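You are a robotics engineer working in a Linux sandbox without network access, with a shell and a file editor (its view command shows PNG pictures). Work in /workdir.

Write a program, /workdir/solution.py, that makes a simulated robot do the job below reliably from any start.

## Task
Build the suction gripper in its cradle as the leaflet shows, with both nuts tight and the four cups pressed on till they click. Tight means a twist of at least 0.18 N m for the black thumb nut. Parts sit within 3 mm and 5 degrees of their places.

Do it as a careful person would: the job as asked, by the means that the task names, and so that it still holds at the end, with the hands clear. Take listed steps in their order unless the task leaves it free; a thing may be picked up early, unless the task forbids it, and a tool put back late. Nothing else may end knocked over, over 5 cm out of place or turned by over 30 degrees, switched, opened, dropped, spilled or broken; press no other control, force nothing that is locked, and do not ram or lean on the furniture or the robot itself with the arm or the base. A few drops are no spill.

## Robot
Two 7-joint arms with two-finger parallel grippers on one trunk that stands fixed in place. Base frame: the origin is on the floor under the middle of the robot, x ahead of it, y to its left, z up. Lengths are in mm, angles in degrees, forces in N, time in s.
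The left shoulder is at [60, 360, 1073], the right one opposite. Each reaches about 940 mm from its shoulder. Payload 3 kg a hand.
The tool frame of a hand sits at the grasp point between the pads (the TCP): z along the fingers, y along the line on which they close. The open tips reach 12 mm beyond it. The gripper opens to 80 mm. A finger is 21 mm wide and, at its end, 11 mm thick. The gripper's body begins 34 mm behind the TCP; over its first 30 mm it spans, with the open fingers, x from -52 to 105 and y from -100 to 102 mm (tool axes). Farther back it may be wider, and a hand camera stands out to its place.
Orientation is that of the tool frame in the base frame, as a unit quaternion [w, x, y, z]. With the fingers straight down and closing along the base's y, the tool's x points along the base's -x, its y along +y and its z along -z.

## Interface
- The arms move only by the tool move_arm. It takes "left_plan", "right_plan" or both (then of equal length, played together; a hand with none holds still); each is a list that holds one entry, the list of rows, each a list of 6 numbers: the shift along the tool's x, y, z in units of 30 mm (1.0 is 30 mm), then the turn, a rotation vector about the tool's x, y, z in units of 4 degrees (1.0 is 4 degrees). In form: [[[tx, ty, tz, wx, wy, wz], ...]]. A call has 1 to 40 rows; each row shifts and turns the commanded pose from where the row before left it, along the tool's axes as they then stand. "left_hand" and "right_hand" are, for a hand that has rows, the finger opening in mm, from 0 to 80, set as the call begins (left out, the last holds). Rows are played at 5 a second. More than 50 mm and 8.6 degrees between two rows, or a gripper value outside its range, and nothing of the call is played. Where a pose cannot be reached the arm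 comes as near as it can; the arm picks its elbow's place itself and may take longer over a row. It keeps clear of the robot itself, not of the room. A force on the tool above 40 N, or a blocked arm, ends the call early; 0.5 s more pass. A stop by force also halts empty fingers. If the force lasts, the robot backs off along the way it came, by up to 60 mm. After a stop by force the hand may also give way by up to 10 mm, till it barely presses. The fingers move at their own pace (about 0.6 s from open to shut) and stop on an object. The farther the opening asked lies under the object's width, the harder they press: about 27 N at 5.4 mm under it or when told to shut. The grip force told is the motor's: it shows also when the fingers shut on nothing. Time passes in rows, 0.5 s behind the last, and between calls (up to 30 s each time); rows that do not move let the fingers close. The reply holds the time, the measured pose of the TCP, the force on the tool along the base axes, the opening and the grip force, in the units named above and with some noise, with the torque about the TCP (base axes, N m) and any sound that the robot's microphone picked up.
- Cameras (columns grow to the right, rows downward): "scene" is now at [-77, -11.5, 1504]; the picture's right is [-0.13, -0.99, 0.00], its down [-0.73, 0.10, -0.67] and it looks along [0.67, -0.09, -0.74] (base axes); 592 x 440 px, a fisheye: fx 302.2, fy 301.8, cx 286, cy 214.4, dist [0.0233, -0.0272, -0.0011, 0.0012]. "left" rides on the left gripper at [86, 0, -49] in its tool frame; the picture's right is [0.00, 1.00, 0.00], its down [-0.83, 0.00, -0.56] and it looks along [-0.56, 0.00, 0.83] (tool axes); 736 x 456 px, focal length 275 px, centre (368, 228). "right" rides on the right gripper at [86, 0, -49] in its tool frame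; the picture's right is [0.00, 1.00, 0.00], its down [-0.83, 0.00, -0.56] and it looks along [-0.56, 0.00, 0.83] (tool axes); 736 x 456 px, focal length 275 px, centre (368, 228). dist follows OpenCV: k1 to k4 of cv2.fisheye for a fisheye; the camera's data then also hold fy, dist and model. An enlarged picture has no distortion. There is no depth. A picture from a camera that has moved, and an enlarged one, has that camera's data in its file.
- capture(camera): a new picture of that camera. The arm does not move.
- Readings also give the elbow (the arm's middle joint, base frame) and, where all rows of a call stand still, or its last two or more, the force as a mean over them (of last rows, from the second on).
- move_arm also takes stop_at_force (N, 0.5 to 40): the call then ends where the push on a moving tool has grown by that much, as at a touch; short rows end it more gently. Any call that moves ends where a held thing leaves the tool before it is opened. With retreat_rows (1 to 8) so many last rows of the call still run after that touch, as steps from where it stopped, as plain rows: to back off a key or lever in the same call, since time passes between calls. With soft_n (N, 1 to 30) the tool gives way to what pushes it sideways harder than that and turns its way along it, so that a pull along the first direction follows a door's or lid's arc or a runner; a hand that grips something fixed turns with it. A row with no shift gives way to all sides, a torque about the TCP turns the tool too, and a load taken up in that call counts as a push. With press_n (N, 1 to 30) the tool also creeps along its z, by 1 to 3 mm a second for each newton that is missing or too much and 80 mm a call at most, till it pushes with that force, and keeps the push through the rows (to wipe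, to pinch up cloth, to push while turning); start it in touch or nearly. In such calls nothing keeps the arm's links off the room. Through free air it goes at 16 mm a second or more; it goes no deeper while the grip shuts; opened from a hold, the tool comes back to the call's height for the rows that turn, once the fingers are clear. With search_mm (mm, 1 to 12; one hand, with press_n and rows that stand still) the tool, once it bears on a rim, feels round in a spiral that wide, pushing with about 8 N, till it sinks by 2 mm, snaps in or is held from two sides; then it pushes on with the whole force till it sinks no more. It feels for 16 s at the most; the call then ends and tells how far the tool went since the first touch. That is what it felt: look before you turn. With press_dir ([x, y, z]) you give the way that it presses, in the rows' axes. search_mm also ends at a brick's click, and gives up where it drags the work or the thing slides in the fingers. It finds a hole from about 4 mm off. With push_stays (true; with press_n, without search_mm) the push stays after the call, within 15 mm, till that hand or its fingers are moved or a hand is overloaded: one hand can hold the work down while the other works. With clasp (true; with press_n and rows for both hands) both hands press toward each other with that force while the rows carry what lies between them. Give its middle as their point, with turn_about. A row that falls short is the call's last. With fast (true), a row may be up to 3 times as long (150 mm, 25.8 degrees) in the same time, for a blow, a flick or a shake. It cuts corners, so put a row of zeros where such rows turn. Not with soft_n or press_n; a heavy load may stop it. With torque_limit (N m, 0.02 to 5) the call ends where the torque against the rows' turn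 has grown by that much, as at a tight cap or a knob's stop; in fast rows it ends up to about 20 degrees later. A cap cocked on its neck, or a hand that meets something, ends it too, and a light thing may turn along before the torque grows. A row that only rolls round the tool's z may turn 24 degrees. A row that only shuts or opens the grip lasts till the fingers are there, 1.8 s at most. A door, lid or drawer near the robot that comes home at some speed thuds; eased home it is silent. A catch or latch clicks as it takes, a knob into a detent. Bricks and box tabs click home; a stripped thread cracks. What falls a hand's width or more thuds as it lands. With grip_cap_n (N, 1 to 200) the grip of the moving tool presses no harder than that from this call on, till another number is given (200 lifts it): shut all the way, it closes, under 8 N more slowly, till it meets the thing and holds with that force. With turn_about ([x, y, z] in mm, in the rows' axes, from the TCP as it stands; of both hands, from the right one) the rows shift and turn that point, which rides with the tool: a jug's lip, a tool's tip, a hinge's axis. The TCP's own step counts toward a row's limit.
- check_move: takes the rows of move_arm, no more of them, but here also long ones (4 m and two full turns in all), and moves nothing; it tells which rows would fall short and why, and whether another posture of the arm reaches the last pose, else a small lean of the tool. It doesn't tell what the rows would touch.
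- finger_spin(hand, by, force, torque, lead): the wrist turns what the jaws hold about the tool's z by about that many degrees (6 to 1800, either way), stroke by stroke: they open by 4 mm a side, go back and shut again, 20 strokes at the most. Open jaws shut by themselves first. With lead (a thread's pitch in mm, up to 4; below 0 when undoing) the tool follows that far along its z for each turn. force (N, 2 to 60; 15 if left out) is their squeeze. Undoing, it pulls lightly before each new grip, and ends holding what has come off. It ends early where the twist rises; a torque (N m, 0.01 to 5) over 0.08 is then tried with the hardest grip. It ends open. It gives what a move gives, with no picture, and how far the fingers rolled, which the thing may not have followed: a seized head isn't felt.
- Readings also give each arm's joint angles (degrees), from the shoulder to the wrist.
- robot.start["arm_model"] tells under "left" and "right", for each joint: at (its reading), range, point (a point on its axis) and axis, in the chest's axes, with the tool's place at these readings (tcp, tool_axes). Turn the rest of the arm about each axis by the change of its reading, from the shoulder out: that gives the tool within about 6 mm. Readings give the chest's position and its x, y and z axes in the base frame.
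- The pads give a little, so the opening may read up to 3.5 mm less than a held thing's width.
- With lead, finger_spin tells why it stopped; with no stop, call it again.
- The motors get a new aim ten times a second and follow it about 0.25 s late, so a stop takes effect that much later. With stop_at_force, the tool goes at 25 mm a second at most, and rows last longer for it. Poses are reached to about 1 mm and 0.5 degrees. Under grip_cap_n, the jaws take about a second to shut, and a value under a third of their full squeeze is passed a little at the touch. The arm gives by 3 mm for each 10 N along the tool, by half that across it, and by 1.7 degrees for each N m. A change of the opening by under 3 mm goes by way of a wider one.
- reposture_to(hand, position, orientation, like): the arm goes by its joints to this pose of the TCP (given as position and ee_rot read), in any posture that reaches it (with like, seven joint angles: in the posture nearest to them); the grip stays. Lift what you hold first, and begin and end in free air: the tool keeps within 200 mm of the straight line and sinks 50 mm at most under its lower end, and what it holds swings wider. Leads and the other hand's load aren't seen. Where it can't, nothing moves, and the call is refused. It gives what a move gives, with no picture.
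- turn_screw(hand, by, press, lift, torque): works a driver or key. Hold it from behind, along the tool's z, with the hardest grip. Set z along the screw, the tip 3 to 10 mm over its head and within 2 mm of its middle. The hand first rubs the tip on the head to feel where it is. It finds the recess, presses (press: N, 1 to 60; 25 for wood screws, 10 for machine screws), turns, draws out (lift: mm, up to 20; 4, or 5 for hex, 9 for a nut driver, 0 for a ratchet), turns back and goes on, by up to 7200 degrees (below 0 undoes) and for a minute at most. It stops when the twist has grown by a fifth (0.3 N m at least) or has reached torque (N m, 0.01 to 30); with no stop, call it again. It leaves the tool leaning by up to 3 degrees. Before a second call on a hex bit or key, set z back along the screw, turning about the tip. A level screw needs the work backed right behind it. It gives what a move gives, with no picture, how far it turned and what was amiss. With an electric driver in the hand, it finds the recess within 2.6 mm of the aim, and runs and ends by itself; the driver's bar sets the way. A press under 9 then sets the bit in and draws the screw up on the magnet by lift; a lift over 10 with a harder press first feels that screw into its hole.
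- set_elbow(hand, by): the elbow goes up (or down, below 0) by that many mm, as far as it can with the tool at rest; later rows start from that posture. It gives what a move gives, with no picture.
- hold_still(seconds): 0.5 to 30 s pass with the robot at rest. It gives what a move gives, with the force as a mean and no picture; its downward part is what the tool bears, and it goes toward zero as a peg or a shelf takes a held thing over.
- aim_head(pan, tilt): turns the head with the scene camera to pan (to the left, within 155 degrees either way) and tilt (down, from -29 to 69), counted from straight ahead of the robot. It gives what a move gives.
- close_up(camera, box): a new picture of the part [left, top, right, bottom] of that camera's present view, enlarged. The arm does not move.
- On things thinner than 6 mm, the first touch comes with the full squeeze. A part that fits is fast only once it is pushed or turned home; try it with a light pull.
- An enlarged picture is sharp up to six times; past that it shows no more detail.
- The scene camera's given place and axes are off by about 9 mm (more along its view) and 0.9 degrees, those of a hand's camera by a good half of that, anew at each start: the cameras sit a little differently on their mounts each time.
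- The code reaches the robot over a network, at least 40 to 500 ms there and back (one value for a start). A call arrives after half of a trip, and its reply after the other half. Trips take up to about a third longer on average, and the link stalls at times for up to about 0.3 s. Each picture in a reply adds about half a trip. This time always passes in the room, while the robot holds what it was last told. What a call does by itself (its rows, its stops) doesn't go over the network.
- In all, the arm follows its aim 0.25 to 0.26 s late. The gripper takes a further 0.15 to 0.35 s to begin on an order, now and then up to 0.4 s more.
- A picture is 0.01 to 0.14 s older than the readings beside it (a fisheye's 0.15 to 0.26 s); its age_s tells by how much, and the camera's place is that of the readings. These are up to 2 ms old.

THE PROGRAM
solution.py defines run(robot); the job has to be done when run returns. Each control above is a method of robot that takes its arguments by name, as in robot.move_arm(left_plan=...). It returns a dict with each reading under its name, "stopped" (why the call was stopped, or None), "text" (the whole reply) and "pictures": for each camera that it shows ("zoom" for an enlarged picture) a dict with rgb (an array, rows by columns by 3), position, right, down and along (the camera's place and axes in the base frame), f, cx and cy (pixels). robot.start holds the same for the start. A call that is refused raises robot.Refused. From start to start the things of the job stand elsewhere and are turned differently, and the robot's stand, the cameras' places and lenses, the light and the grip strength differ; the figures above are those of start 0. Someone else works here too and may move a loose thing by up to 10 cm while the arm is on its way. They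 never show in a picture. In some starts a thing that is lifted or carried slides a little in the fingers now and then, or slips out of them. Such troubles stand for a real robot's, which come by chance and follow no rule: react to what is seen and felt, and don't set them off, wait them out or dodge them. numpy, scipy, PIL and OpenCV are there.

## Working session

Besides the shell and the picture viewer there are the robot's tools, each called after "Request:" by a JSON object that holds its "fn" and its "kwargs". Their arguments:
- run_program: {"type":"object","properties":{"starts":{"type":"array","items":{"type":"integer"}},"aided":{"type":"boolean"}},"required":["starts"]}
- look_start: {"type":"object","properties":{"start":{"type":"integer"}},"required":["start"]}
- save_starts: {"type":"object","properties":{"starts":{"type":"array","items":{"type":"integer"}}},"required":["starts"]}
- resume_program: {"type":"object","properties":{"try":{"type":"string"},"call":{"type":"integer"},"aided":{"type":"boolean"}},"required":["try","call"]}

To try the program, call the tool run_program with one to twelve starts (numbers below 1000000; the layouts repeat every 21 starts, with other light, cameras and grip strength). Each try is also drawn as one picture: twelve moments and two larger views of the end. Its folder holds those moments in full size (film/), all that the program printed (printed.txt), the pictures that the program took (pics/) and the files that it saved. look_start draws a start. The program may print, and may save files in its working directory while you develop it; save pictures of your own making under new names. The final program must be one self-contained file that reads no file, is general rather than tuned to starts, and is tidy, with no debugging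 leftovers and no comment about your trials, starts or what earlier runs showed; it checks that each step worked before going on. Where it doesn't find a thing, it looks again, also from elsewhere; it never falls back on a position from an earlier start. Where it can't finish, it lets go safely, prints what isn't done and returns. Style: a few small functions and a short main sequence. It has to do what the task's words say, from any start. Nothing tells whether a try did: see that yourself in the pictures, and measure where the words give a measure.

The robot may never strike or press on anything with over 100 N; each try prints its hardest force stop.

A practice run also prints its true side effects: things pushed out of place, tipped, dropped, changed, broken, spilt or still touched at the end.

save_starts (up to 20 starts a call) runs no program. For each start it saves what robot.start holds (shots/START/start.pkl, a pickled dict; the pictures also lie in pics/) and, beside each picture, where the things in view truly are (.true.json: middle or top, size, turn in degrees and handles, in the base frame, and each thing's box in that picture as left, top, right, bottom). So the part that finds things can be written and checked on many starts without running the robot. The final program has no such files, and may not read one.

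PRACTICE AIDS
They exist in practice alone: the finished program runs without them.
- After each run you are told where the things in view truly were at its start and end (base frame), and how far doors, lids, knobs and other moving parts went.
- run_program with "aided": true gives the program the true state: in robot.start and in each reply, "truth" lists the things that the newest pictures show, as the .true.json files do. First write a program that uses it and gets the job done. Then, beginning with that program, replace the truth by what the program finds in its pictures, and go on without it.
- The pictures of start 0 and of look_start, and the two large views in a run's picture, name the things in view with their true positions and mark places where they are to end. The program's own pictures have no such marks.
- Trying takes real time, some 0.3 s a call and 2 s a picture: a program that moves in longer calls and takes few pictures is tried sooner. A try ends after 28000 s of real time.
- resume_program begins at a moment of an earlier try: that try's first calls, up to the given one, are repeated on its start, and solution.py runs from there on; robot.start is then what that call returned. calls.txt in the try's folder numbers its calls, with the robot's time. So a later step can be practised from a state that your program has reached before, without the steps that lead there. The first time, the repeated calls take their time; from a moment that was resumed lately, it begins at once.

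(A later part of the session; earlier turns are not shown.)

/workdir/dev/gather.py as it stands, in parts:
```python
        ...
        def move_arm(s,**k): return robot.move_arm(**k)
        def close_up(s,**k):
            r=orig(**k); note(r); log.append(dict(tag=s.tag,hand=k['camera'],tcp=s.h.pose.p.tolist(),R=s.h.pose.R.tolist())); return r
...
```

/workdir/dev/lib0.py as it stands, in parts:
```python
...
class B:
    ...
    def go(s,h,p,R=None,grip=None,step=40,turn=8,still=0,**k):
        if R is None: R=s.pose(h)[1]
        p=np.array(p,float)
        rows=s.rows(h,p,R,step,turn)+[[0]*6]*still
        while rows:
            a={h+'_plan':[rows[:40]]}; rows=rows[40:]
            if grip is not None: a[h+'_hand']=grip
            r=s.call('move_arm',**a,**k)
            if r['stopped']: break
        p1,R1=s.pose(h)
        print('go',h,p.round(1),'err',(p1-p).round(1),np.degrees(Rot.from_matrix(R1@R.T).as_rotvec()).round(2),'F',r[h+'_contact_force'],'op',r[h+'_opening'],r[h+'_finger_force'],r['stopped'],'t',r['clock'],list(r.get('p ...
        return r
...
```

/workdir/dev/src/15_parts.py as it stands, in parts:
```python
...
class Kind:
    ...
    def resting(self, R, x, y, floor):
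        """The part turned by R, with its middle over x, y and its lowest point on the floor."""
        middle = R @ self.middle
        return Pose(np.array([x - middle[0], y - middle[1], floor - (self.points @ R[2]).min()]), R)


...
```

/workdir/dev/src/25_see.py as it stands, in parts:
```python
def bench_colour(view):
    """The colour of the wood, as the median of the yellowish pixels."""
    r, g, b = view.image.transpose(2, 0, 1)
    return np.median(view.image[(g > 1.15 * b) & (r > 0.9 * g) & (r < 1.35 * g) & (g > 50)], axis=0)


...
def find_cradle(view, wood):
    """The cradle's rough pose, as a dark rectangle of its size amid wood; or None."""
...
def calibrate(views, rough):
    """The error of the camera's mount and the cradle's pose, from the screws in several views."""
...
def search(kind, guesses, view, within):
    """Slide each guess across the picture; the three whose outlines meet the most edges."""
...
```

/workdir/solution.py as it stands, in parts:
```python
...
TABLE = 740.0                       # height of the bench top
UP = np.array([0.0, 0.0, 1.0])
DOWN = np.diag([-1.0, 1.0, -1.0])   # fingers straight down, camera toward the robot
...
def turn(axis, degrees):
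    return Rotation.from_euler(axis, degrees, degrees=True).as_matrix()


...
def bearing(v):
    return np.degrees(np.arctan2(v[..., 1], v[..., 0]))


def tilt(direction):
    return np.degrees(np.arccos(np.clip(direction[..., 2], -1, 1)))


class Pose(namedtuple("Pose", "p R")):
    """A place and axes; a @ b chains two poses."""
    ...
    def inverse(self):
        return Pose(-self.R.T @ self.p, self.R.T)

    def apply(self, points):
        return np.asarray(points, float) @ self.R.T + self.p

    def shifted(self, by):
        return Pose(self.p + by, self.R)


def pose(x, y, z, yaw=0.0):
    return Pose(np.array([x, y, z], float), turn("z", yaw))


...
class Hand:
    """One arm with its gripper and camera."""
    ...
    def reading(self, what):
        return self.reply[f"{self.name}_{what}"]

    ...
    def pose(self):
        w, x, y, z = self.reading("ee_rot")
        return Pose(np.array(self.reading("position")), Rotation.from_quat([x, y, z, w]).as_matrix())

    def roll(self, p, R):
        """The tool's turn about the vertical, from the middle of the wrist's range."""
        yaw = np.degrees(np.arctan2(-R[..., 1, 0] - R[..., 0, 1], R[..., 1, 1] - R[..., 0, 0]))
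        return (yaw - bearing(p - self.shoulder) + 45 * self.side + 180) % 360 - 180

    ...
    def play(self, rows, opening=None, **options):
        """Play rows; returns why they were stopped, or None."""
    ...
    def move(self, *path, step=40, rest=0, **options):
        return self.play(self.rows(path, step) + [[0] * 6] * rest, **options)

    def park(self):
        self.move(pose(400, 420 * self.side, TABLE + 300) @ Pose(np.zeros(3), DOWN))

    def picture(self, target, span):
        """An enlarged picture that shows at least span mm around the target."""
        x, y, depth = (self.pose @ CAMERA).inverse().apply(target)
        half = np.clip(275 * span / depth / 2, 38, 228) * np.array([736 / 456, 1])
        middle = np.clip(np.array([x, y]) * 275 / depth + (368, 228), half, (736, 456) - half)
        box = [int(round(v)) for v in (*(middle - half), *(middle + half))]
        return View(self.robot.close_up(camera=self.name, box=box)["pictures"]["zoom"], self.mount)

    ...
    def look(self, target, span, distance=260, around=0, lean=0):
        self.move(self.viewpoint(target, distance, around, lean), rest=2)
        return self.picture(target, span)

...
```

```bash
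mkdir -p /workdir/dev/exp && cd /workdir && cat > dev/exp/e1.py <<'EOF'

np.set_printoptions(precision=2,suppress=True,linewidth=170)
def rep(h,tag):
    r=h.reply
    print(f"{tag}: t={r['clock']} p={h.pose.p} F={np.array(h.reading('contact_force'))} M={np.array(h.reading('moment'))} op={h.reading('opening')} ff={h.reading('finger_force')} stop={r['stopped']}")
    extra=[l for l in r['text'].split('\n') if not any(l.startswith(k) for k in('left_','right_','clock','chest','head'))]
    if extra: print('    TEXT',extra)
def settle(h,goal,n=4,tol=0.25):
    for i in range(n):
        h.move(goal,rest=2)
        e=np.linalg.norm(h.pose.p-goal.p)
        if e<tol: break
    print('   settle',i+1,h.pose.p-goal.p)
def setup(h):
    v=h.look(np.array([720,60*h.side,TABLE]),600,380)
    h.wood=bench_colour(v); rough=find_cradle(v,h.wood)
    views=[h.look(rough.p+35*UP,230,d,a,l) for a,l,d in[(-60,0,250),(20,-15,280),(110,10,250),(180,25,260)]]
    h.mount,h.cradle=calibrate(views,rough)
    print('cradle',h.cradle.p,bearing(h.cradle.R[:,0]),h.mount)
def locate(h,kind,xy,yaw=0):
    where=kind.resting(turn('z',yaw),*xy,TABLE)
    views=[h.look(where.apply(kind.middle),170 if kind is BAR else 70,200,a) for a in(0,70)]
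    s,where=fit(kind,search(kind,[where],views[0],6)[0],views[:1],RESTING)
    s,where=fit(kind,where,views,np.diag([10,10,4,.1,.1,10]))
    print('located',kind.name,s,where.p,bearing(where.R[:,0]))
    return where
def take(h,kind,where,rel,cap=None):
    g=where@rel
    h.move(g.shifted(60*UP),opening=min(80,kind.width+24))
    settle(h,g.shifted(25*UP),2,.5)
    h.move(g,step=8,stop_at_force=8,rest=2); rep(h,'at grasp')
    h.play([[0]*6]*2,opening=0,**({'grip_cap_n':cap} if cap else {})); rep(h,'closed')
    h.play([[0]*6]*3); rep(h,'closed2')
    h.holding=True
    h.move(Pose(g.p+120*UP,g.R),rest=3); rep(h,'lifted')
def inhand(h,kind,rel):
    where=h.pose@rel.inverse()
    v=h.picture(where.apply(kind.middle),150 if kind is BAR else 60)
    s,w=fit(kind,where,[v],np.diag([2,2,2,3,3,3.]))
    print('in hand',s,(h.pose.inverse()@w).p,'expected',rel.inverse().p,'tilt',tilt(w.R[:,2]))
    return w.inverse()@h.pose
def release(h,opening):
    h.play([[0]*6]*4,opening=opening); rep(h,'released'); h.holding=False
    h.move(h.pose.shifted(90*UP),step=20,rest=1)
def run(robot):
    L,R=hands=[Hand(robot,n) for n in('left','right')]
    for h in hands: h.park()
    setup(R); R.park(); setup(L)
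    h=L
    # bar
    where=locate(h,BAR,(654,284),-33)
    best=min((abs(h.roll(*(where@pose(0,0,0,f)@Pose(BAR.grip,turn('z',90)@DOWN)))),f) for f in(0,180))[1]
    where=where@pose(0,0,0,best)
    rel=Pose(BAR.grip,turn('z',90)@DOWN)
    take(h,BAR,where,rel)
    seat=h.cradle@pose(0,STUD_Y,BEAM_TOP,-90)
    h.move((seat@rel).shifted(100*UP)); settle(h,(seat@rel).shifted(26*UP))
    rel2=inhand(h,BAR,rel)
    settle(h,(seat@rel).shifted(22*UP))
    for z in(17,12,7,4,2,0,-2):
        h.move((seat@rel).shifted(z*UP),step=3,stop_at_force=4,rest=3); rep(h,f'bar z{z}')
        if h.reply['stopped']: break
    h.picture(seat.p,120)
    release(h,36)
    v=h.look(seat.p,170,200); s,w=fit(BAR,seat,[v],RESTING); print('bar seated',s,(seat.inverse()@w).p,tilt(w.R[:,2]),bearing((seat.inverse()@w).R[:,0]))
    # nut
    where=locate(h,NUT,(612,333))
    rel=Pose(np.array([0,0,18.]),DOWN); where=Pose(where.p,np.eye(3))
    take(h,NUT,where,rel)
    seat=h.cradle@pose(0,STUD_Y,56,0)
    h.move((seat@rel).shifted(100*UP)); settle(h,(seat@rel).shifted(20*UP))
    rel2=inhand(h,NUT,rel)
    settle(h,(seat@rel).shifted(10*UP))
    for z in(8,7,6,5,4,3):
        h.move((seat@rel).shifted(z*UP),step=1,stop_at_force=3,rest=3); rep(h,f'nut z{z}')
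        if h.reply['stopped']: break
    h.picture(seat.p,70)
    for i in range(3):
        h.reply=robot.finger_spin(hand=h.name,by=1080,force=15,torque=0.25,lead=1.0); rep(h,'spin')
        h.picture(seat.p,70)
    release(h,45)
    v=h.look(seat.p,70,200); s,w=fit(NUT,seat,[v],RESTING); print('nut seated',s,(seat.inverse()@w).p,tilt(w.R[:,2]))
    # sleeve
    where=locate(h,SLEEVE,(756,232))
    rel=Pose(np.array([0,0,16.]),DOWN); where=Pose(where.p,np.eye(3))
    take(h,SLEEVE,where,rel)
    seat=h.cradle@pose(-STEM_Y,STUD_Y,56,0)
    h.move((seat@rel).shifted(100*UP)); settle(h,(seat@rel).shifted(40*UP))
    rel2=inhand(h,SLEEVE,rel)
    settle(h,(seat@rel).shifted(31*UP))
    for z in(27,24,18,10,4,1,-1):
        h.move((seat@rel).shifted(z*UP),step=2,stop_at_force=3,rest=3); rep(h,f'sleeve z{z}')
        if h.reply['stopped']: break
    release(h,30)
    h.look(seat.p,70,200)
    h.park()
    # cup
    h=R
    where=locate(h,CUP,(702,-305))
    rel=Pose(np.array([0,0,33.]),DOWN); where=Pose(where.p,np.eye(3))
    take(h,CUP,where,rel)
    seat=h.cradle@pose(-STEM_Y,STUD_Y,74,0)
    h.move((seat@rel).shifted(100*UP)); settle(h,(seat@rel).shifted(25*UP))
    rel2=inhand(h,CUP,rel)
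    settle(h,(seat@rel).shifted(13*UP))
    for z in(10,8,6,5,4,3,2,1,0,-1,-2,-3,-4,-5,-6):
        h.move((seat@rel).shifted(z*UP),step=2,stop_at_force=30,rest=3); rep(h,f'cup z{z}')
        if h.reply['stopped'] or h.reading('contact_force')[2]>30: break
    h.picture(seat.p,70)
    release(h,55)
    v=h.look(seat.p,70,200); s,w=fit(CUP,seat,[v],RESTING); print('cup seated',s,(seat.inverse()@w).p,tilt(w.R[:,2]))
    h.park()
EOF
cat dev/src/*.py dev/exp/e1.py > solution.py
```

```text
(no output)
```

Request:
{"fn": "run_program", "kwargs": {"starts": [1], "aided": true}}

```text
start 1: the program ran to its end; ended at 432 s after 157 calls; force stops 1, the hardest at 43 N; side effects: none; picture: runs/007_start1/film.png
truly, at the start (base frame, mm): cup bar middle [654.0, 284.0, 760.0], turned -33.0 degrees; white sleeve middle [756.0, 232.0, 749.0], turned -132.0 degrees; white sleeve middle [789.0, 335.0, 757.0], turned 117.0 degrees; cup bar middle [680.0, -96.0, 760.0], turned -89.0 degrees; white sleeve middle [599.0, 34.0, 749.0], turned 48.0 degrees; white sleeve middle [633.0, 437.0, 749.0], turned 156.0 degrees; black thumb nut middle [612.0, 333.0, 748.0], turned -168.0 degrees; orange suction cup middle [875.0, -304.0, 756.0], turned 3.0 degrees; orange suction cup middle [885.0, -171.0, 756.0], turned -5.0 degrees; black thumb nut middle [623.0, -230.0, 748.0], turned -65.0 degrees; orange suction cup middle [702.0, -305.0, 756.0], turned -87.0 degrees; orange suction cup middle [855.0, -89.0, 756.0], turned -85.0 degrees; gripper beam middle [714.0, 83.0, 775.0], turned -90.0 degrees
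truly, at the end (base frame, mm): cup bar middle [715.0, 161.0, 804.0], turned 90.0 degrees; white sleeve middle [756.0, 232.0, 749.0], turned -132.0 degrees; white sleeve middle [789.0, 335.0, 757.0], turned 117.0 degrees; cup bar middle [680.0, -96.0, 760.0], turned -89.0 degrees; white sleeve middle [599.0, 34.0, 749.0], turned 48.0 degrees; white sleeve middle [633.0, 437.0, 749.0], turned 156.0 degrees; black thumb nut middle [714.0, 161.0, 804.0], turned 166.0 degrees; orange suction cup middle [875.0, -304.0, 756.0], turned 3.0 degrees; orange suction cup middle [885.0, -171.0, 756.0], turned -5.0 degrees; black thumb nut middle [623.0, -230.0, 748.0], turned -65.0 degrees; orange suction cup middle [655.0, 162.0, 830.0], turned -86.0 degrees; orange suction cup middle [855.0, -89.0, 756.0], turned -85.0 degrees
850.2] F=[ 0.5 -2.8  1.1] M=[-0.11 -0.01  0.  ] op=36.7 ff=20.9 stop=None
    TEXT ["right joints allow a turn about the tool's z of: [70.0, -260.0]", 'stops so far: 1, the hardest at 43 N']
cup z2: t=407.2 p=[653.9 161.  848.6] F=[ 0.7 -3.   1.3] M=[-0.11 -0.01 -0.03] op=36.7 ff=21.1 stop=None
    TEXT ["right joints allow a turn about the tool's z of: [70.0, -260.0]", 'stops so far: 1, the hardest at 43 N']
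cup z1: t=408.8 p=[653.8 161.  848.2] F=[ 1.6 -2.3  0.7] M=[-0.12 -0.05  0.03] op=36.7 ff=20.9 stop=None
    TEXT ["right joints allow a turn about the tool's z of: [70.0, -260.0]", 'stops so far: 1, the hardest at 43 N']
cup z0: t=410.3 p=[653.9 161.1 847.6] F=[ 0.6 -3.7  2.8] M=[-0.1   0.   -0.01] op=36.7 ff=21.0 stop=None
    TEXT ["right joints allow a turn about the tool's z of: [70.0, -260.0]", 'stops so far: 1, the hardest at 43 N']
cup z-1: t=411.8 p=[653.3 160.5 846.5] F=[ 1.5 -2.5  1.8] M=[-0.16 -0.03  0.03] op=36.7 ff=21.4 stop=None
    TEXT ["right joints allow a turn about the tool's z of: [70.0, -260.0]", 'heard: snap', 'stops so far: 1, the hardest at 43 N']
cup z-2: t=413.3 p=[653.4 160.6 846.5] F=[ 0.3 -3.3  5.4] M=[-0.31 -0.01  0.04] op=36.7 ff=21.0 stop=None
    TEXT ["right joints allow a turn about the tool's z of: [70.0, -260.0]", 'stops so far: 1, the hardest at 43 N']
cup z-3: t=415.0 p=[654.  161.1 846.4] F=[-1.7 -4.1 10.4] M=[-0.39 -0.03 -0.02] op=36.7 ff=21.2 stop=None
    TEXT ["right joints allow a turn about the tool's z of: [70.0, -260.0]", 'stops so far: 1, the hardest at 43 N']
cup z-4: t=416.7 p=[654.4 161.6 846.2] F=[-4.6 -6.7 15.5] M=[-0.4  -0.03 -0.05] op=36.7 ff=21.3 stop=None
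    TEXT ["right joints allow a turn about the tool's z of: [70.0, -260.0]", 'stops so far: 1, the hardest at 43 N']
cup z-5: t=418.6 p=[654.7 161.9 846.1] F=[-3.  -3.9 21.1] M=[-0.18 -0.02 -0.03] op=36.7 ff=21.5 stop=None
    TEXT ["right joints allow a turn about the tool's z of: [70.0, -260.0]", 'stops so far: 1, the hardest at 43 N']
cup z-6: t=420.6 p=[654.7 162.  846. ] F=[-3.2 -3.8 27.7] M=[-0.09  0.    0.01] op=36.7 ff=20.9 stop=None
    TEXT ["right joints allow a turn about the tool's z of: [70.0, -260.0]", 'stops so far: 1, the hardest at 43 N']
released: t=423.6 p=[654.7 162.1 846.1] F=[-0.6 -0.1 -0.3] M=[ 0.   -0.04  0.06] op=54.6 ff=0.0 stop=None
    TEXT ["right joints allow a turn about the tool's z of: [70.0, -260.0]", 'stops so far: 1, the hardest at 43 N']
cup seated 0.7485604232303994 [0.54 0.11 0.84] 0.15696484632046329
```

```bash
cd /workdir && sed -e "s/\"[a-z]* joints allow a turn about the tool's z of: [^\"]*\",\? \?//" -e "s/'stops so far[^']*'//" runs/007_start1/printed.txt | grep -v 'TEXT \[\]' | cut -c1-420 | head -90
```

```text
cradle [713.82  82.73 739.86] -0.08628047273507941 [ 0.92 -8.95 -3.53 -0.73 -0.36  0.51]
cradle [713.94  82.5  739.49] 0.05724533829039554 [ 2.06  2.43 -2.99 -0.14  0.37  0.27]
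located cup bar 0.6144812758709874 [653.72 284.22 740.22] -32.46615298119133
   settle 1 [-0.04 -0.42 -0.19]
at grasp: t=72.6 p=[636.9 257.9 754.8] F=[-0.2  0.7  0.7] M=[ 0.    0.01 -0.01] op=46.0 ff=0.0 stop=None
closed: t=74.6 p=[637.1 258.1 754.5] F=[-1.3  0.3  0.4] M=[ 0.1  -0.08 -0.01] op=21.3 ff=21.3 stop=None
closed2: t=75.9 p=[637.1 258.1 754.5] F=[0.8 0.7 0.5] M=[ 0.13 -0.05 -0.02] op=21.3 ff=20.5 stop=None
lifted: t=77.9 p=[636.7 256.9 875. ] F=[0.1 0.2 0.4] M=[-0.03 -0.03  0.  ] op=21.3 ff=20.5 stop=None
   settle 4 [ 0.94 -0.33  0.51]
in hand 0.5052455303705695 [30.73 -0.03 14.77] expected [32. -0. 14.] tilt 0.5946542015138517
   settle 4 [ 0.64 -0.73 -0.09]
bar z17: t=95.2 p=[745.6 160.7 814.1] F=[-0.7 -0.1 -1.6] M=[ 0.02 -0.03  0.01] op=21.3 ff=20.7 stop=None
bar z12: t=96.9 p=[745.5 160.  809.9] F=[-0.1 -0.2 -1.1] M=[ 0.04 -0.04  0.01] op=21.3 ff=20.7 stop=None
bar z7: t=98.7 p=[746.3 160.1 803.9] F=[ 0.1 -0.1 -0.9] M=[ 0.05 -0.04  0.01] op=21.3 ff=20.9 stop=None
bar z4: t=100.2 p=[745.4 161.4 802.9] F=[-0.6 -0.3 -0.7] M=[-0.05 -0.03  0.  ] op=21.3 ff=21.7 stop=None
bar z2: t=102.1 p=[746.  160.3 799.1] F=[-0.2 -0.4 -1.3] M=[ 0.   -0.07  0.01] op=21.3 ff=20.6 stop=None
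bar z0: t=103.6 p=[746.1 160.4 798.4] F=[0.1 0.3 1.3] M=[ 0.04  0.02 -0.02] op=21.3 ff=21.3 stop=stopped in row 4 (left hand): the force on the tool changed by as much as was asked; the commanded pose now lies on the row's line, as far along as the tool got
    TEXT ["stopped in row 4 (left hand): the force on the tool changed by as much as was asked; the commanded pose now lies on the row's line, as far along as the tool got"]
released: t=105.8 p=[746.1 160.5 798.4] F=[ 0.4  0.  -1.4] M=[-0.01  0.01  0.04] op=36.3 ff=0.0 stop=None
bar seated 0.7380932725923236 [-0.34  0.07  1.05] 0.5987453432527482 -0.06659353117131644
located thumb nut 0.663060592296101 [611.01 333.15 739.15] -0.047209415610039926
   settle 1 [-0.11  0.05 -0.15]
at grasp: t=122.7 p=[610.7 333.4 757.4] F=[ 0.3 -0.4 -0.1] M=[-0.03  0.02 -0.01] op=52.6 ff=0.1 stop=None
closed: t=124.2 p=[610.7 333.4 757.4] F=[ 0.6 -0.9 -0.2] M=[-0.03 -0.03  0.01] op=26.1 ff=21.3 stop=None
closed2: t=125.5 p=[610.7 333.4 757.4] F=[0.2 0.3 0.3] M=[0.   0.02 0.  ] op=26.1 ff=20.5 stop=None
lifted: t=127.5 p=[610.1 333.2 877.7] F=[ 0.6 -0.4  0. ] M=[ 0.01 -0.02 -0.03] op=26.1 ff=21.1 stop=None
   settle 4 [0.34 0.2  0.21]
in hand 0.6701060891011247 [-0.68 -0.29 17.58] expected [ 0.  0. 18.] tilt 0.6230096776877377
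   settle 4 [0.04 0.1  0.41]
nut z8: t=142.5 p=[714.8 160.8 821.8] F=[-0.5 -0.1  0. ] M=[ 0.03 -0.03  0.03] op=26.1 ff=20.9 stop=None
nut z7: t=144.1 p=[713.5 160.6 819. ] F=[-0.5  0.6 -0.8] M=[-0.09  0.    0.01] op=26.1 ff=21.3 stop=stopped in row 4 (left hand): the force on the tool changed by as much as was asked; the commanded pose now lies on the row's line, as far along as the tool got
    TEXT ["stopped in row 4 (left hand): the force on the tool changed by as much as was asked; the commanded pose now lies on the row's line, as far along as the tool got"]
spin: t=209.9 p=[714.1 160.7 815.9] F=[ 0.7 -0.1 -0.1] M=[0.02 0.02 0.02] op=41.5 ff=0.0 stop=None
    TEXT ['fingers rolled: 1080.0', 'strokes: 7']
spin: t=274.6 p=[713.1 160.9 813.9] F=[ 0.7 -0.3  1. ] M=[ 0.    0.   -0.01] op=41.5 ff=0.0 stop=None
    TEXT ['fingers rolled: 950.0', 'strokes: 6']
spin: t=309.3 p=[713.4 160.  813.3] F=[0.1 0.5 1.3] M=[-0.01  0.02  0.02] op=41.3 ff=0.1 stop=the twist at the wrist rose to the torque asked for
    TEXT ['fingers rolled: 135.0', 'strokes: 4', 'stopped: the twist at the wrist rose to the torque asked for']
released: t=311.2 p=[713.4 160.  813.3] F=[ 0.3 -0.1  0. ] M=[ 0.02 -0.01 -0.02] op=45.3 ff=0.0 stop=None
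nut seated 0.7312957872130759 [ 0.05  0.17 -0.99] 1.0409053986395613
located sleeve 0.7903044675330251 [755.7  231.46 739.14] -0.08267896378468315
   settle 2 [ 4.3  -1.76 14.66]
at grasp: t=331.2 p=[759.6 231.5 793.5] F=[-3.1  3.2  4.9] M=[-0.41 -0.15 -0.17] op=40.5 ff=0.1 stop=stopped in row 2 (left hand): the force on the tool changed by as much as was asked; the commanded pose now lies on the row's line, as far along as the tool got
    TEXT [, "stopped in row 2 (left hand): the force on the tool changed by as much as was asked; the commanded pose now lies on the row's line, as far along as the tool got"]
closed: t=332.9 p=[759.9 231.7 794.5] F=[-1.   3.7  4.6] M=[-0.4  -0.09 -0.05] op=0.2 ff=14.3 stop=None
closed2: t=334.2 p=[759.9 231.7 794.5] F=[-1.3  3.8  4.2] M=[-0.43 -0.12 -0.05] op=0.2 ff=14.8 stop=None
lifted: t=336.2 p=[755.9 229.3 874.2] F=[ 1.  -0.8  0.8] M=[-0.02  0.01  0.  ] op=0.2 ff=14.8 stop=None
   settle 4 [-0.56 -0.44 -0.19]
in hand 0.2914886288854306 [-0.01  0.87 15.89] expected [ 0.  0. 16.] tilt 0.5137768029804757
   settle 4 [ 0.04 -0.94  0.91]
sleeve z27: t=350.9 p=[653.8 159.5 837.9] F=[-0.6  0.   0.5] M=[ 0.01 -0.03  0.01] op=0.2 ff=14.6 stop=None
sleeve z24: t=352.5 p=[653.6 161.5 835.7] F=[0.2 0.  0.6] M=[-0.02 -0.02 -0.01] op=0.2 ff=14.6 stop=stopped in row 4 (left hand): the force on the tool changed by as much as was asked; the commanded pose now lies on the row's line, as far along as the tool got
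    TEXT [, "stopped in row 4 (left hand): the force on the tool changed by as much as was asked; the commanded pose now lies on the row's line, as far along as the tool got"]
released: t=354.4 p=[653.6 161.5 835.7] F=[ 0.9 -0.2 -0.7] M=[-0.04  0.03 -0.01] op=29.9 ff=0.0 stop=None
located cup 0.9021540596646437 [ 701.91 -305.28  739.88] 0.3809716018824797
   settle 2 [0.89 0.38 0.32]
at grasp: t=376.1 p=[ 701.7 -304.4  772.6] F=[-0.6 -0.5 -0.1] M=[ 0.02 -0.02  0.01] op=62.0 ff=0.1 stop=None
closed: t=378.1 p=[ 701.7 -304.6  772.7] F=[ 0.5  0.4 -0.1] M=[ 0.01 -0.02  0.02] op=36.7 ff=21.1 stop=None
closed2: t=379.4 p=[ 701.7 -304.6  772.7] F=[ 0.3  0.  -0.9] M=[-0.02  0.    0.03] op=36.7 ff=21.1 stop=None
lifted: t=381.5 p=[ 700.2 -306.4  893.2] F=[ 0.4 -0.2  0.3] M=[-0.02  0.02 -0.01] op=36.7 ff=20.8 stop=None
   settle 4 [-0.24  0.28 -0.36]
in hand 0.7516575767455661 [ 0.13  0.22 32.16] expected [ 0.  0. 33.] tilt 1.1495218123113933
   settle 4 [0.06 0.48 0.24]
cup z10: t=397.7 p=[654.1 161.  857.4] F=[-0.4  0.3 -0.5] M=[-0.02  0.04 -0.01] op=36.7 ff=20.6 stop=None
cup z8: t=399.5 p=[653.9 160.  854.5] F=[ 0.2 -0.7  0.1] M=[-0.02 -0.03  0.  ] op=36.7 ff=20.9 stop=None
cup z6: t=401.0 p=[654.2 160.5 852.7] F=[ 1.2 -3.4  1.5] M=[-0.11 -0.05 -0.01] op=36.7 ff=21.0 stop=None
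cup z5: t=402.5 p=[654.1 160.5 852.4] F=[ 0.8 -2.7  1.5] M=[-0.08 -0.05  0.01] op=36.7 ff=21.8 stop=None
cup z4: t=404.1 p=[653.8 160.6 850.9] F=[ 1.3 -2.6  1.2] M=[-0.08 -0.03  0.01] op=36.7 ff=20.8 stop=None
cup z3: t=405.6 p=[654.  160.9 850.2] F=[ 0.5 -2.8  1.1] M=[-0.11 -0.01  0.  ] op=36.7 ff=20.9 stop=None
cup z2: t=407.2 p=[653.9 161.  848.6] F=[ 0.7 -3.   1.3] M=[-0.11 -0.01 -0.03] op=36.7 ff=21.1 stop=None
cup z1: t=408.8 p=[653.8 161.  848.2] F=[ 1.6 -2.3  0.7] M=[-0.12 -0.05  0.03] op=36.7 ff=20.9 stop=None
cup z0: t=410.3 p=[653.9 161.1 847.6] F=[ 0.6 -3.7  2.8] M=[-0.1   0.   -0.01] op=36.7 ff=21.0 stop=None
cup z-1: t=411.8 p=[653.3 160.5 846.5] F=[ 1.5 -2.5  1.8] M=[-0.16 -0.03  0.03] op=36.7 ff=21.4 stop=None
    TEXT ['heard: snap', ]
cup z-2: t=413.3 p=[653.4 160.6 846.5] F=[ 0.3 -3.3  5.4] M=[-0.31 -0.01  0.04] op=36.7 ff=21.0 stop=None
cup z-3: t=415.0 p=[654.  161.1 846.4] F=[-1.7 -4.1 10.4] M=[-0.39 -0.03 -0.02] op=36.7 ff=21.2 stop=None
cup z-4: t=416.7 p=[654.4 161.6 846.2] F=[-4.6 -6.7 15.5] M=[-0.4  -0.03 -0.05] op=36.7 ff=21.3 stop=None
cup z-5: t=418.6 p=[654.7 161.9 846.1] F=[-3.  -3.9 21.1] M=[-0.18 -0.02 -0.03] op=36.7 ff=21.5 stop=None
cup z-6: t=420.6 p=[654.7 162.  846. ] F=[-3.2 -3.8 27.7] M=[-0.09  0.    0.01] op=36.7 ff=20.9 stop=None
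released: t=423.6 p=[654.7 162.1 846.1] F=[-0.6 -0.1 -0.3] M=[ 0.   -0.04  0.06] op=54.6 ff=0.0 stop=None
cup seated 0.7485604232303994 [0.54 0.11 0.84] 0.15696484632046329
```

View /workdir/runs/007_start1/film.png

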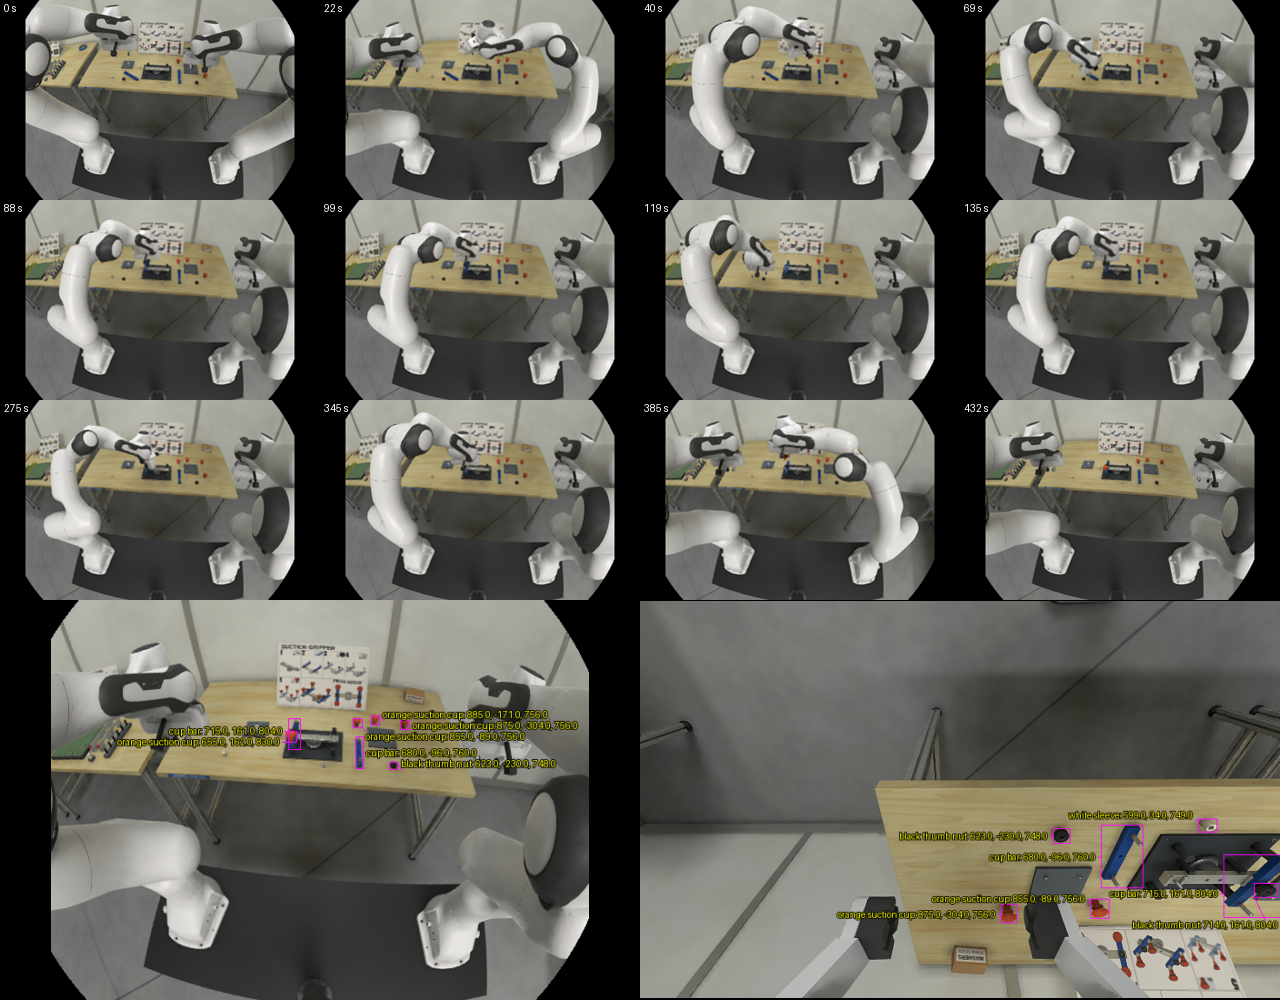

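```bash
cd /workdir
grep -n -i spin runs/007_start1/calls.txt | cut -c1-200; sed -n 76,86p runs/007_start1/calls.txt | cut -c1-200
cat dev/src/*.py > solution.py; cat >> solution.py <<'EOF'
np.set_printoptions(precision=2,suppress=True,linewidth=170)
def run(robot):
    print(list(robot.start.keys()))
    def rep(tag,r):
        print(tag,r['clock'],r['left_position'],r['left_contact_force'],r['left_moment'],r['left_opening'],r['left_finger_force'],r['stopped'],[l for l in r['text'].split('\n') if not l.startswith(('left','right','clock','chest','head','stops'))])
    r=robot.close_up(camera='left',box=[300,150,436,300]); print(list(r.keys()),[t for t in r['truth'] if 'nut' in t['name']])
    def undo():
        r=robot.move_arm(left_plan=[[[0]*6]*5],left_hand=0); rep('shut',r)
        print(list(r.keys()))
        for i in range(9):
            r=robot.move_arm(left_plan=[[[0,0,0,0,0,-0.1]]+[[0]*6]*5]); print('  undo',i,r['left_moment'],r['left_ee_rot'])
        r=robot.move_arm(left_plan=[[[0]*6]*3],left_hand=40)
    undo()
    for tq in(0.3,0.4,0.55,0.8):
        r=robot.finger_spin(hand='left',by=200,force=15,torque=tq,lead=1.0); rep(f'spin {tq}',r)
        if tq==0.3: undo()
    r=robot.close_up(camera='left',box=[300,150,436,300]); print([t for t in r['truth'] if 'nut' in t['name']])
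EOF
```

```text
78:78 209.9 s finger_spin
80:80 274.6 s finger_spin
82:82 309.3 s finger_spin
76 144.1 s move_arm
77 144.3 s close_up
78 209.9 s finger_spin
79 210.1 s close_up
80 274.6 s finger_spin
81 274.9 s close_up
82 309.3 s finger_spin
83 309.5 s close_up
84 311.2 s move_arm
85 313.1 s move_arm
86 318.0 s move_arm
```

Request:
{"fn": "resume_program", "kwargs": {"try": "runs/007_start1", "call": 82, "aided": true}}

```text
start 1: the program ran to its end; ended at 456 s after 28 calls; force stops 0; side effects: none; picture: runs/008_start1/film.png
truly, at the start (base frame, mm): cup bar middle [654.0, 284.0, 760.0], turned -33.0 degrees; white sleeve middle [756.0, 232.0, 749.0], turned -132.0 degrees; white sleeve middle [789.0, 335.0, 757.0], turned 117.0 degrees; cup bar middle [680.0, -96.0, 760.0], turned -89.0 degrees; white sleeve middle [599.0, 34.0, 749.0], turned 48.0 degrees; white sleeve middle [633.0, 437.0, 749.0], turned 156.0 degrees; black thumb nut middle [612.0, 333.0, 748.0], turned -168.0 degrees; orange suction cup middle [875.0, -304.0, 756.0], turned 3.0 degrees; orange suction cup middle [885.0, -171.0, 756.0], turned -5.0 degrees; black thumb nut middle [623.0, -230.0, 748.0], turned -65.0 degrees; orange suction cup middle [702.0, -305.0, 756.0], turned -87.0 degrees; orange suction cup middle [855.0, -89.0, 756.0], turned -85.0 degrees; gripper beam middle [714.0, 83.0, 775.0], turned -90.0 degrees
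truly, at the end (base frame, mm): cup bar middle [713.0, 160.0, 804.0], turned 90.0 degrees; white sleeve middle [756.0, 232.0, 749.0], turned -132.0 degrees; white sleeve middle [789.0, 335.0, 757.0], turned 117.0 degrees; cup bar middle [680.0, -96.0, 760.0], turned -89.0 degrees; white sleeve middle [599.0, 34.0, 749.0], turned 48.0 degrees; white sleeve middle [633.0, 437.0, 749.0], turned 156.0 degrees; black thumb nut middle [714.0, 161.0, 804.0], turned 21.0 degrees; orange suction cup middle [875.0, -304.0, 756.0], turned 3.0 degrees; orange suction cup middle [885.0, -171.0, 756.0], turned -5.0 degrees; black thumb nut middle [623.0, -230.0, 748.0], turned -65.0 degrees; orange suction cup middle [702.0, -305.0, 756.0], turned -87.0 degrees; orange suction cup middle [855.0, -89.0, 756.0], turned -85.0 degrees; gripper beam middle [713.0, 83.0, 775.0], turned -90.0 degrees; gripper leaflet middle [1066.0, 73.0, 873.0], turned -91.0 degrees
ow a turn about the tool's z of", 'chest position', 'chest axes', 'head pan, tilt', 'truth', 'pictures']
  undo 0 [0.03, 0.02, -0.07] [0.002, 0.46, 0.888, 0.0]
  undo 1 [0.06, 0.02, -0.06] [0.002, 0.457, 0.889, 0.0]
  undo 2 [0.0, 0.01, -0.05] [0.002, 0.454, 0.891, 0.0]
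  undo 3 [0.0, -0.01, -0.03] [0.002, 0.451, 0.893, 0.0]
  undo 4 [-0.03, 0.01, -0.03] [0.002, 0.447, 0.895, 0.0]
  undo 5 [0.03, -0.01, -0.04] [0.001, 0.444, 0.896, 0.0]
  undo 6 [-0.03, 0.01, 0.0] [0.002, 0.443, 0.896, -0.001]
  undo 7 [0.05, 0.0, 0.0] [0.002, 0.44, 0.898, 0.0]
  undo 8 [0.01, 0.01, -0.04] [0.0, 0.437, 0.9, 0.001]
spin 0.3 372.7 [713.2, 162.7, 813.5] [-0.3, -0.6, -0.1] [0.02, -0.01, -0.04] 42.2 0.1 None ['fingers rolled: 200.0', 'strokes: 3']
shut 374.8 [713.2, 162.7, 813.5] [0.3, 0.3, -0.8] [-0.01, 0.01, -0.03] 26.8 21.0 None []
['stopped', 'text', 'clock', 'left_position', 'left_ee_rot', 'left_contact_force', 'left_mean force', 'left_moment', 'left_opening', 'left_finger_force', 'left_joint angles', 'left_elbow', 'right_position', 'right_ee_rot', 'right_contact_force', 'right_mean force', 'right_moment', 'right_opening', 'right_finger_force', 'right_joint angles', 'right_elbow', "left joints allow a turn about the tool's z of", 'chest position', 'chest axes', 'head pan, tilt', 'truth', 'pictures']
  undo 0 [0.03, 0.04, -0.02] [0.001, 0.582, 0.813, -0.001]
  undo 1 [0.02, -0.02, -0.06] [0.001, 0.579, 0.815, 0.0]
  undo 2 [-0.03, 0.01, -0.1] [0.001, 0.576, 0.817, -0.001]
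  undo 3 [-0.01, 0.02, -0.09] [0.001, 0.574, 0.819, 0.0]
  undo 4 [0.05, 0.01, -0.07] [0.001, 0.571, 0.821, -0.001]
  undo 5 [-0.04, 0.0, -0.12] [0.001, 0.568, 0.823, -0.001]
  undo 6 [-0.01, -0.02, -0.09] [0.001, 0.565, 0.825, 0.0]
  undo 7 [-0.01, 0.04, -0.1] [0.001, 0.563, 0.827, 0.0]
  undo 8 [0.01, 0.03, -0.05] [0.001, 0.56, 0.829, 0.0]
spin 0.4 415.6 [714.5, 162.4, 813.7] [-0.6, -0.4, 1.0] [-0.01, 0.0, 0.04] 42.8 0.0 None ['fingers rolled: 200.0', 'strokes: 3']
spin 0.55 435.5 [713.8, 163.4, 813.6] [0.4, -1.0, -0.2] [-0.04, 0.0, 0.02] 41.9 0.1 None ['fingers rolled: 200.0', 'strokes: 3']
spin 0.8 455.7 [714.6, 162.3, 813.9] [-0.5, 0.1, 0.0] [0.01, -0.03, -0.02] 42.4 0.0 None ['fingers rolled: 200.0', 'strokes: 3']
[{'name': 'black thumb nut', 'centre': [714.0, 161.0, 804.0], 'size': [28.0, 28.0, 17.0], 'yaw': 21.0, 'tilt': 0, 'foot_top_z': [796.0, 813.0]}, {'name': 'black thumb nut', 'centre': [623.0, -230.0, 748.0], 'size': [28.0, 28.0, 17.0], 'yaw': -65.0, 'tilt': 0, 'foot_top_z': [740.0, 757.0]}]
```

```bash
cd /workdir && cut -c1-500 runs/008_start1/printed.txt | head -8; cat runs/008_start1/calls.txt | tail -30 | tr '\n' ';'
```

```text
['stopped', 'text', 'clock', 'left_position', 'left_ee_rot', 'left_contact_force', 'left_mean force', 'left_moment', 'left_opening', 'left_finger_force', 'left_joint angles', 'left_elbow', 'right_position', 'right_ee_rot', 'right_contact_force', 'right_mean force', 'right_moment', 'right_opening', 'right_finger_force', 'right_joint angles', 'right_elbow', 'chest position', 'chest axes', 'head pan, tilt', 'fingers rolled', 'strokes', 'truth', 'pictures', 'arm_model']
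['stopped', 'text', '3.04 times; it has an f, cx and cy of its own', 'truth', 'pictures'] [{'name': 'black thumb nut', 'centre': [714.0, 161.0, 804.0], 'size': [28.0, 28.0, 17.0], 'yaw': 27.0, 'tilt': 0, 'foot_top_z': [796.0, 813.0]}, {'name': 'black thumb nut', 'centre': [623.0, -230.0, 748.0], 'size': [28.0, 28.0, 17.0], 'yaw': -65.0, 'tilt': 0, 'foot_top_z': [740.0, 757.0]}]
shut 330.7 [714.4, 160.2, 813.4] [0.9, 0.4, 0.5] [0.01, 0.01, -0.03] 26.7 20.1 None []
['stopped', 'text', 'clock', 'left_position', 'left_ee_rot', 'left_contact_force', 'left_mean force', 'left_moment', 'left_opening', 'left_finger_force', 'left_joint angles', 'left_elbow', 'right_position', 'right_ee_rot', 'right_contact_force', 'right_mean force', 'right_moment', 'right_opening', 'right_finger_force', 'right_joint angles', 'right_elbow', "left joints allow a turn about the tool's z of", 'chest position', 'chest axes', 'head pan, tilt', 'truth', 'pictures']
  undo 0 [0.03, 0.02, -0.07] [0.002, 0.46, 0.888, 0.0]
  undo 1 [0.06, 0.02, -0.06] [0.002, 0.457, 0.889, 0.0]
  undo 2 [0.0, 0.01, -0.05] [0.002, 0.454, 0.891, 0.0]
  undo 3 [0.0, -0.01, -0.03] [0.002, 0.451, 0.893, 0.0]
81 272.5 s close_up;82 328.1 s finger_spin;83 328.3 s close_up;84 330.7 s move_arm;85 332.6 s move_arm;86 334.6 s move_arm;87 336.6 s move_arm;88 338.5 s move_arm;89 340.4 s move_arm;90 342.4 s move_arm;91 344.2 s move_arm;92 346.9 s move_arm;93 348.9 s move_arm;94 351.8 s move_arm;95 372.7 s finger_spin;96 374.8 s move_arm;97 376.8 s move_arm;98 378.7 s move_arm;99 380.6 s move_arm;100 382.5 s move_arm;101 384.4 s move_arm;102 386.3 s move_arm;103 388.2 s move_arm;104 390.2 s move_arm;105 392.1 s move_arm;106 393.8 s move_arm;107 415.6 s finger_spin;108 435.5 s finger_spin;109 455.7 s finger_spin;110 455.9 s close_up;
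```

```bash
cd /workdir && cat dev/src/*.py > solution.py; cat >> solution.py <<'EOF'
np.set_printoptions(precision=2,suppress=True,linewidth=170)
def run(robot):
    def rep(tag,r):
        w,x,y,z=r['left_ee_rot']
        print(tag,r['clock'],r['left_position'],'yaw %.1f'%np.degrees(2*np.arctan2(-x,y)),r['left_contact_force'],r['left_moment'],r['left_opening'],r['left_finger_force'],str(r['stopped'])[:60],[l for l in r['text'].split('\n') if not l.startswith(('left','right','clock','chest','head','stop'))])
    def nut():
        r=robot.close_up(camera='left',box=[268,130,468,330]); print('   ',[(t['name'],t['centre'],t['yaw']) for t in r['truth'] if ('nut' in t['name'] and t['centre'][2]>790) or 'beam' in t['name']])
    rep('start',robot.start); nut()
    r=robot.move_arm(left_plan=[[[0]*6]*5],left_hand=0); rep('shut',r)
    for i in range(14):
        r=robot.move_arm(left_plan=[[[0,0,0,0,0,0.75]]]); rep(f' turn {i}',r)
    nut()
    for tq in(0.15,0.2,0.25,0.3,0.4):
        robot.move_arm(left_plan=[[[0]*6]*4+[[0,0,0,0,0,-2]]*3],left_hand=40)
        r=robot.move_arm(left_plan=[[[0]*6]*5],left_hand=0)
        r=robot.move_arm(left_plan=[[[0,0,0,0,0,0.5]]*15],torque_limit=tq); rep(f'limit {tq}',r)
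    nut()
    r=robot.move_arm(left_plan=[[[0]*6]*3],left_hand=40)
EOF
```

```text
(no output)
```

Request:
{"fn": "resume_program", "kwargs": {"try": "runs/007_start1", "call": 82, "aided": true}}

```text
start 1: the program ran to its end; ended at 384 s after 34 calls; force stops 0; side effects: none; picture: runs/009_start1/film.png
truly, at the start (base frame, mm): cup bar middle [654.0, 284.0, 760.0], turned -33.0 degrees; white sleeve middle [756.0, 232.0, 749.0], turned -132.0 degrees; white sleeve middle [789.0, 335.0, 757.0], turned 117.0 degrees; cup bar middle [680.0, -96.0, 760.0], turned -89.0 degrees; white sleeve middle [599.0, 34.0, 749.0], turned 48.0 degrees; white sleeve middle [633.0, 437.0, 749.0], turned 156.0 degrees; black thumb nut middle [612.0, 333.0, 748.0], turned -168.0 degrees; orange suction cup middle [875.0, -304.0, 756.0], turned 3.0 degrees; orange suction cup middle [885.0, -171.0, 756.0], turned -5.0 degrees; black thumb nut middle [623.0, -230.0, 748.0], turned -65.0 degrees; orange suction cup middle [702.0, -305.0, 756.0], turned -87.0 degrees; orange suction cup middle [855.0, -89.0, 756.0], turned -85.0 degrees; gripper beam middle [714.0, 83.0, 775.0], turned -90.0 degrees
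truly, at the end (base frame, mm): cup bar middle [714.0, 160.0, 804.0], turned 90.0 degrees; white sleeve middle [756.0, 232.0, 749.0], turned -132.0 degrees; white sleeve middle [789.0, 335.0, 757.0], turned 117.0 degrees; cup bar middle [680.0, -96.0, 760.0], turned -89.0 degrees; white sleeve middle [599.0, 34.0, 749.0], turned 48.0 degrees; white sleeve middle [633.0, 437.0, 749.0], turned 156.0 degrees; black thumb nut middle [714.0, 160.0, 804.0], turned 14.0 degrees; orange suction cup middle [875.0, -304.0, 756.0], turned 3.0 degrees; orange suction cup middle [885.0, -171.0, 756.0], turned -5.0 degrees; black thumb nut middle [623.0, -230.0, 748.0], turned -65.0 degrees; orange suction cup middle [702.0, -305.0, 756.0], turned -87.0 degrees; orange suction cup middle [855.0, -89.0, 756.0], turned -85.0 degrees; gripper beam middle [714.0, 82.0, 775.0], turned -90.0 degrees; gripper leaflet middle [1066.0, 73.0, 873.0], turned -91.0 degrees
.4] yaw -55.3 [0.9, 0.3, 0.5] [0.01, 0.01, -0.03] 26.7 20.1 None []
 turn 0 331.7 [714.5, 160.4, 813.4] yaw -57.7 [0.2, 0.6, 0.4] [-0.01, 0.02, 0.24] 26.8 21.4 None []
 turn 1 332.6 [714.8, 159.8, 813.5] yaw -60.9 [0.3, 2.3, -0.3] [-0.01, 0.01, 0.19] 27.0 20.9 None []
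 turn 2 333.6 [714.9, 159.5, 813.7] yaw -63.6 [0.2, -0.2, -0.7] [-0.02, 0.05, 0.24] 27.0 20.8 None []
 turn 3 334.5 [714.9, 159.5, 813.7] yaw -66.7 [-1.4, 0.6, -0.6] [-0.01, 0.04, 0.21] 27.0 21.3 None []
 turn 4 335.4 [714.9, 159.2, 813.7] yaw -69.9 [-0.4, -0.1, -0.1] [-0.02, 0.04, 0.19] 27.0 20.8 None []
 turn 5 336.3 [714.6, 159.8, 813.7] yaw -72.9 [-0.6, -1.6, 0.6] [-0.05, 0.03, 0.13] 26.9 21.6 None []
 turn 6 337.3 [714.6, 160.2, 813.5] yaw -75.9 [0.1, -0.8, 0.2] [0.02, -0.05, 0.1] 26.7 21.4 None []
 turn 7 339.0 [714.6, 160.1, 813.6] yaw -78.7 [-0.7, -0.2, 0.5] [-0.07, 0.04, 0.22] 26.4 21.0 None []
 turn 8 339.9 [714.6, 160.0, 813.6] yaw -81.5 [0.4, -0.1, -1.3] [-0.01, 0.0, 0.32] 26.4 21.5 None []
 turn 9 340.8 [714.6, 160.1, 813.7] yaw -84.6 [-0.7, -0.5, 0.0] [-0.01, -0.02, 0.27] 26.4 21.3 None []
 turn 10 341.8 [714.5, 160.1, 813.7] yaw -87.2 [-1.3, 0.4, -0.9] [-0.02, 0.03, 0.3] 26.4 20.5 None []
 turn 11 342.7 [714.5, 160.0, 813.7] yaw -90.3 [-1.0, 0.6, -1.4] [0.04, -0.04, 0.35] 26.4 21.0 None []
 turn 12 343.8 [714.4, 160.1, 813.8] yaw -93.3 [-0.6, 0.0, -1.1] [0.0, 0.15, 0.41] 26.4 21.1 None []
 turn 13 344.7 [714.5, 160.3, 814.0] yaw -96.6 [-0.5, -0.4, -0.8] [0.05, 0.03, 0.31] 26.8 21.2 None []
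    [('black thumb nut', [714.0, 161.0, 805.0], 15.0), ('gripper beam', [714.0, 83.0, 776.0], -91.0)]
limit 0.15 351.5 [714.4, 159.8, 814.4] yaw -74.0 [-1.8, -0.6, -0.3] [-0.02, 0.02, -0.1] 26.9 20.7 stopped in row 2 (left hand): the torque grew by the amount  []
limit 0.2 358.6 [714.4, 159.0, 814.8] yaw -58.3 [-1.7, 1.0, 0.3] [-0.08, -0.02, -0.1] 26.3 21.1 stopped in row 6 (left hand): the torque grew by the amount  []
limit 0.25 364.4 [715.6, 158.8, 815.3] yaw -35.2 [-1.0, 1.4, 1.1] [-0.05, 0.01, -0.09] 26.8 20.7 stopped in row 3 (left hand): the torque grew by the amount  []
limit 0.3 372.4 [715.7, 158.8, 815.5] yaw -30.5 [-1.3, 1.1, 0.2] [0.03, -0.01, -0.14] 26.6 21.0 stopped in row 11 (left hand): the torque grew by the amount []
limit 0.4 382.5 [715.7, 158.8, 815.5] yaw -35.0 [-0.3, 0.3, 0.4] [0.05, -0.02, -0.03] 26.2 21.5 stopped in row 15 (left hand): the torque grew by the amount []
    [('black thumb nut', [714.0, 160.0, 804.0], 14.0), ('gripper beam', [714.0, 82.0, 775.0], -90.0)]
```

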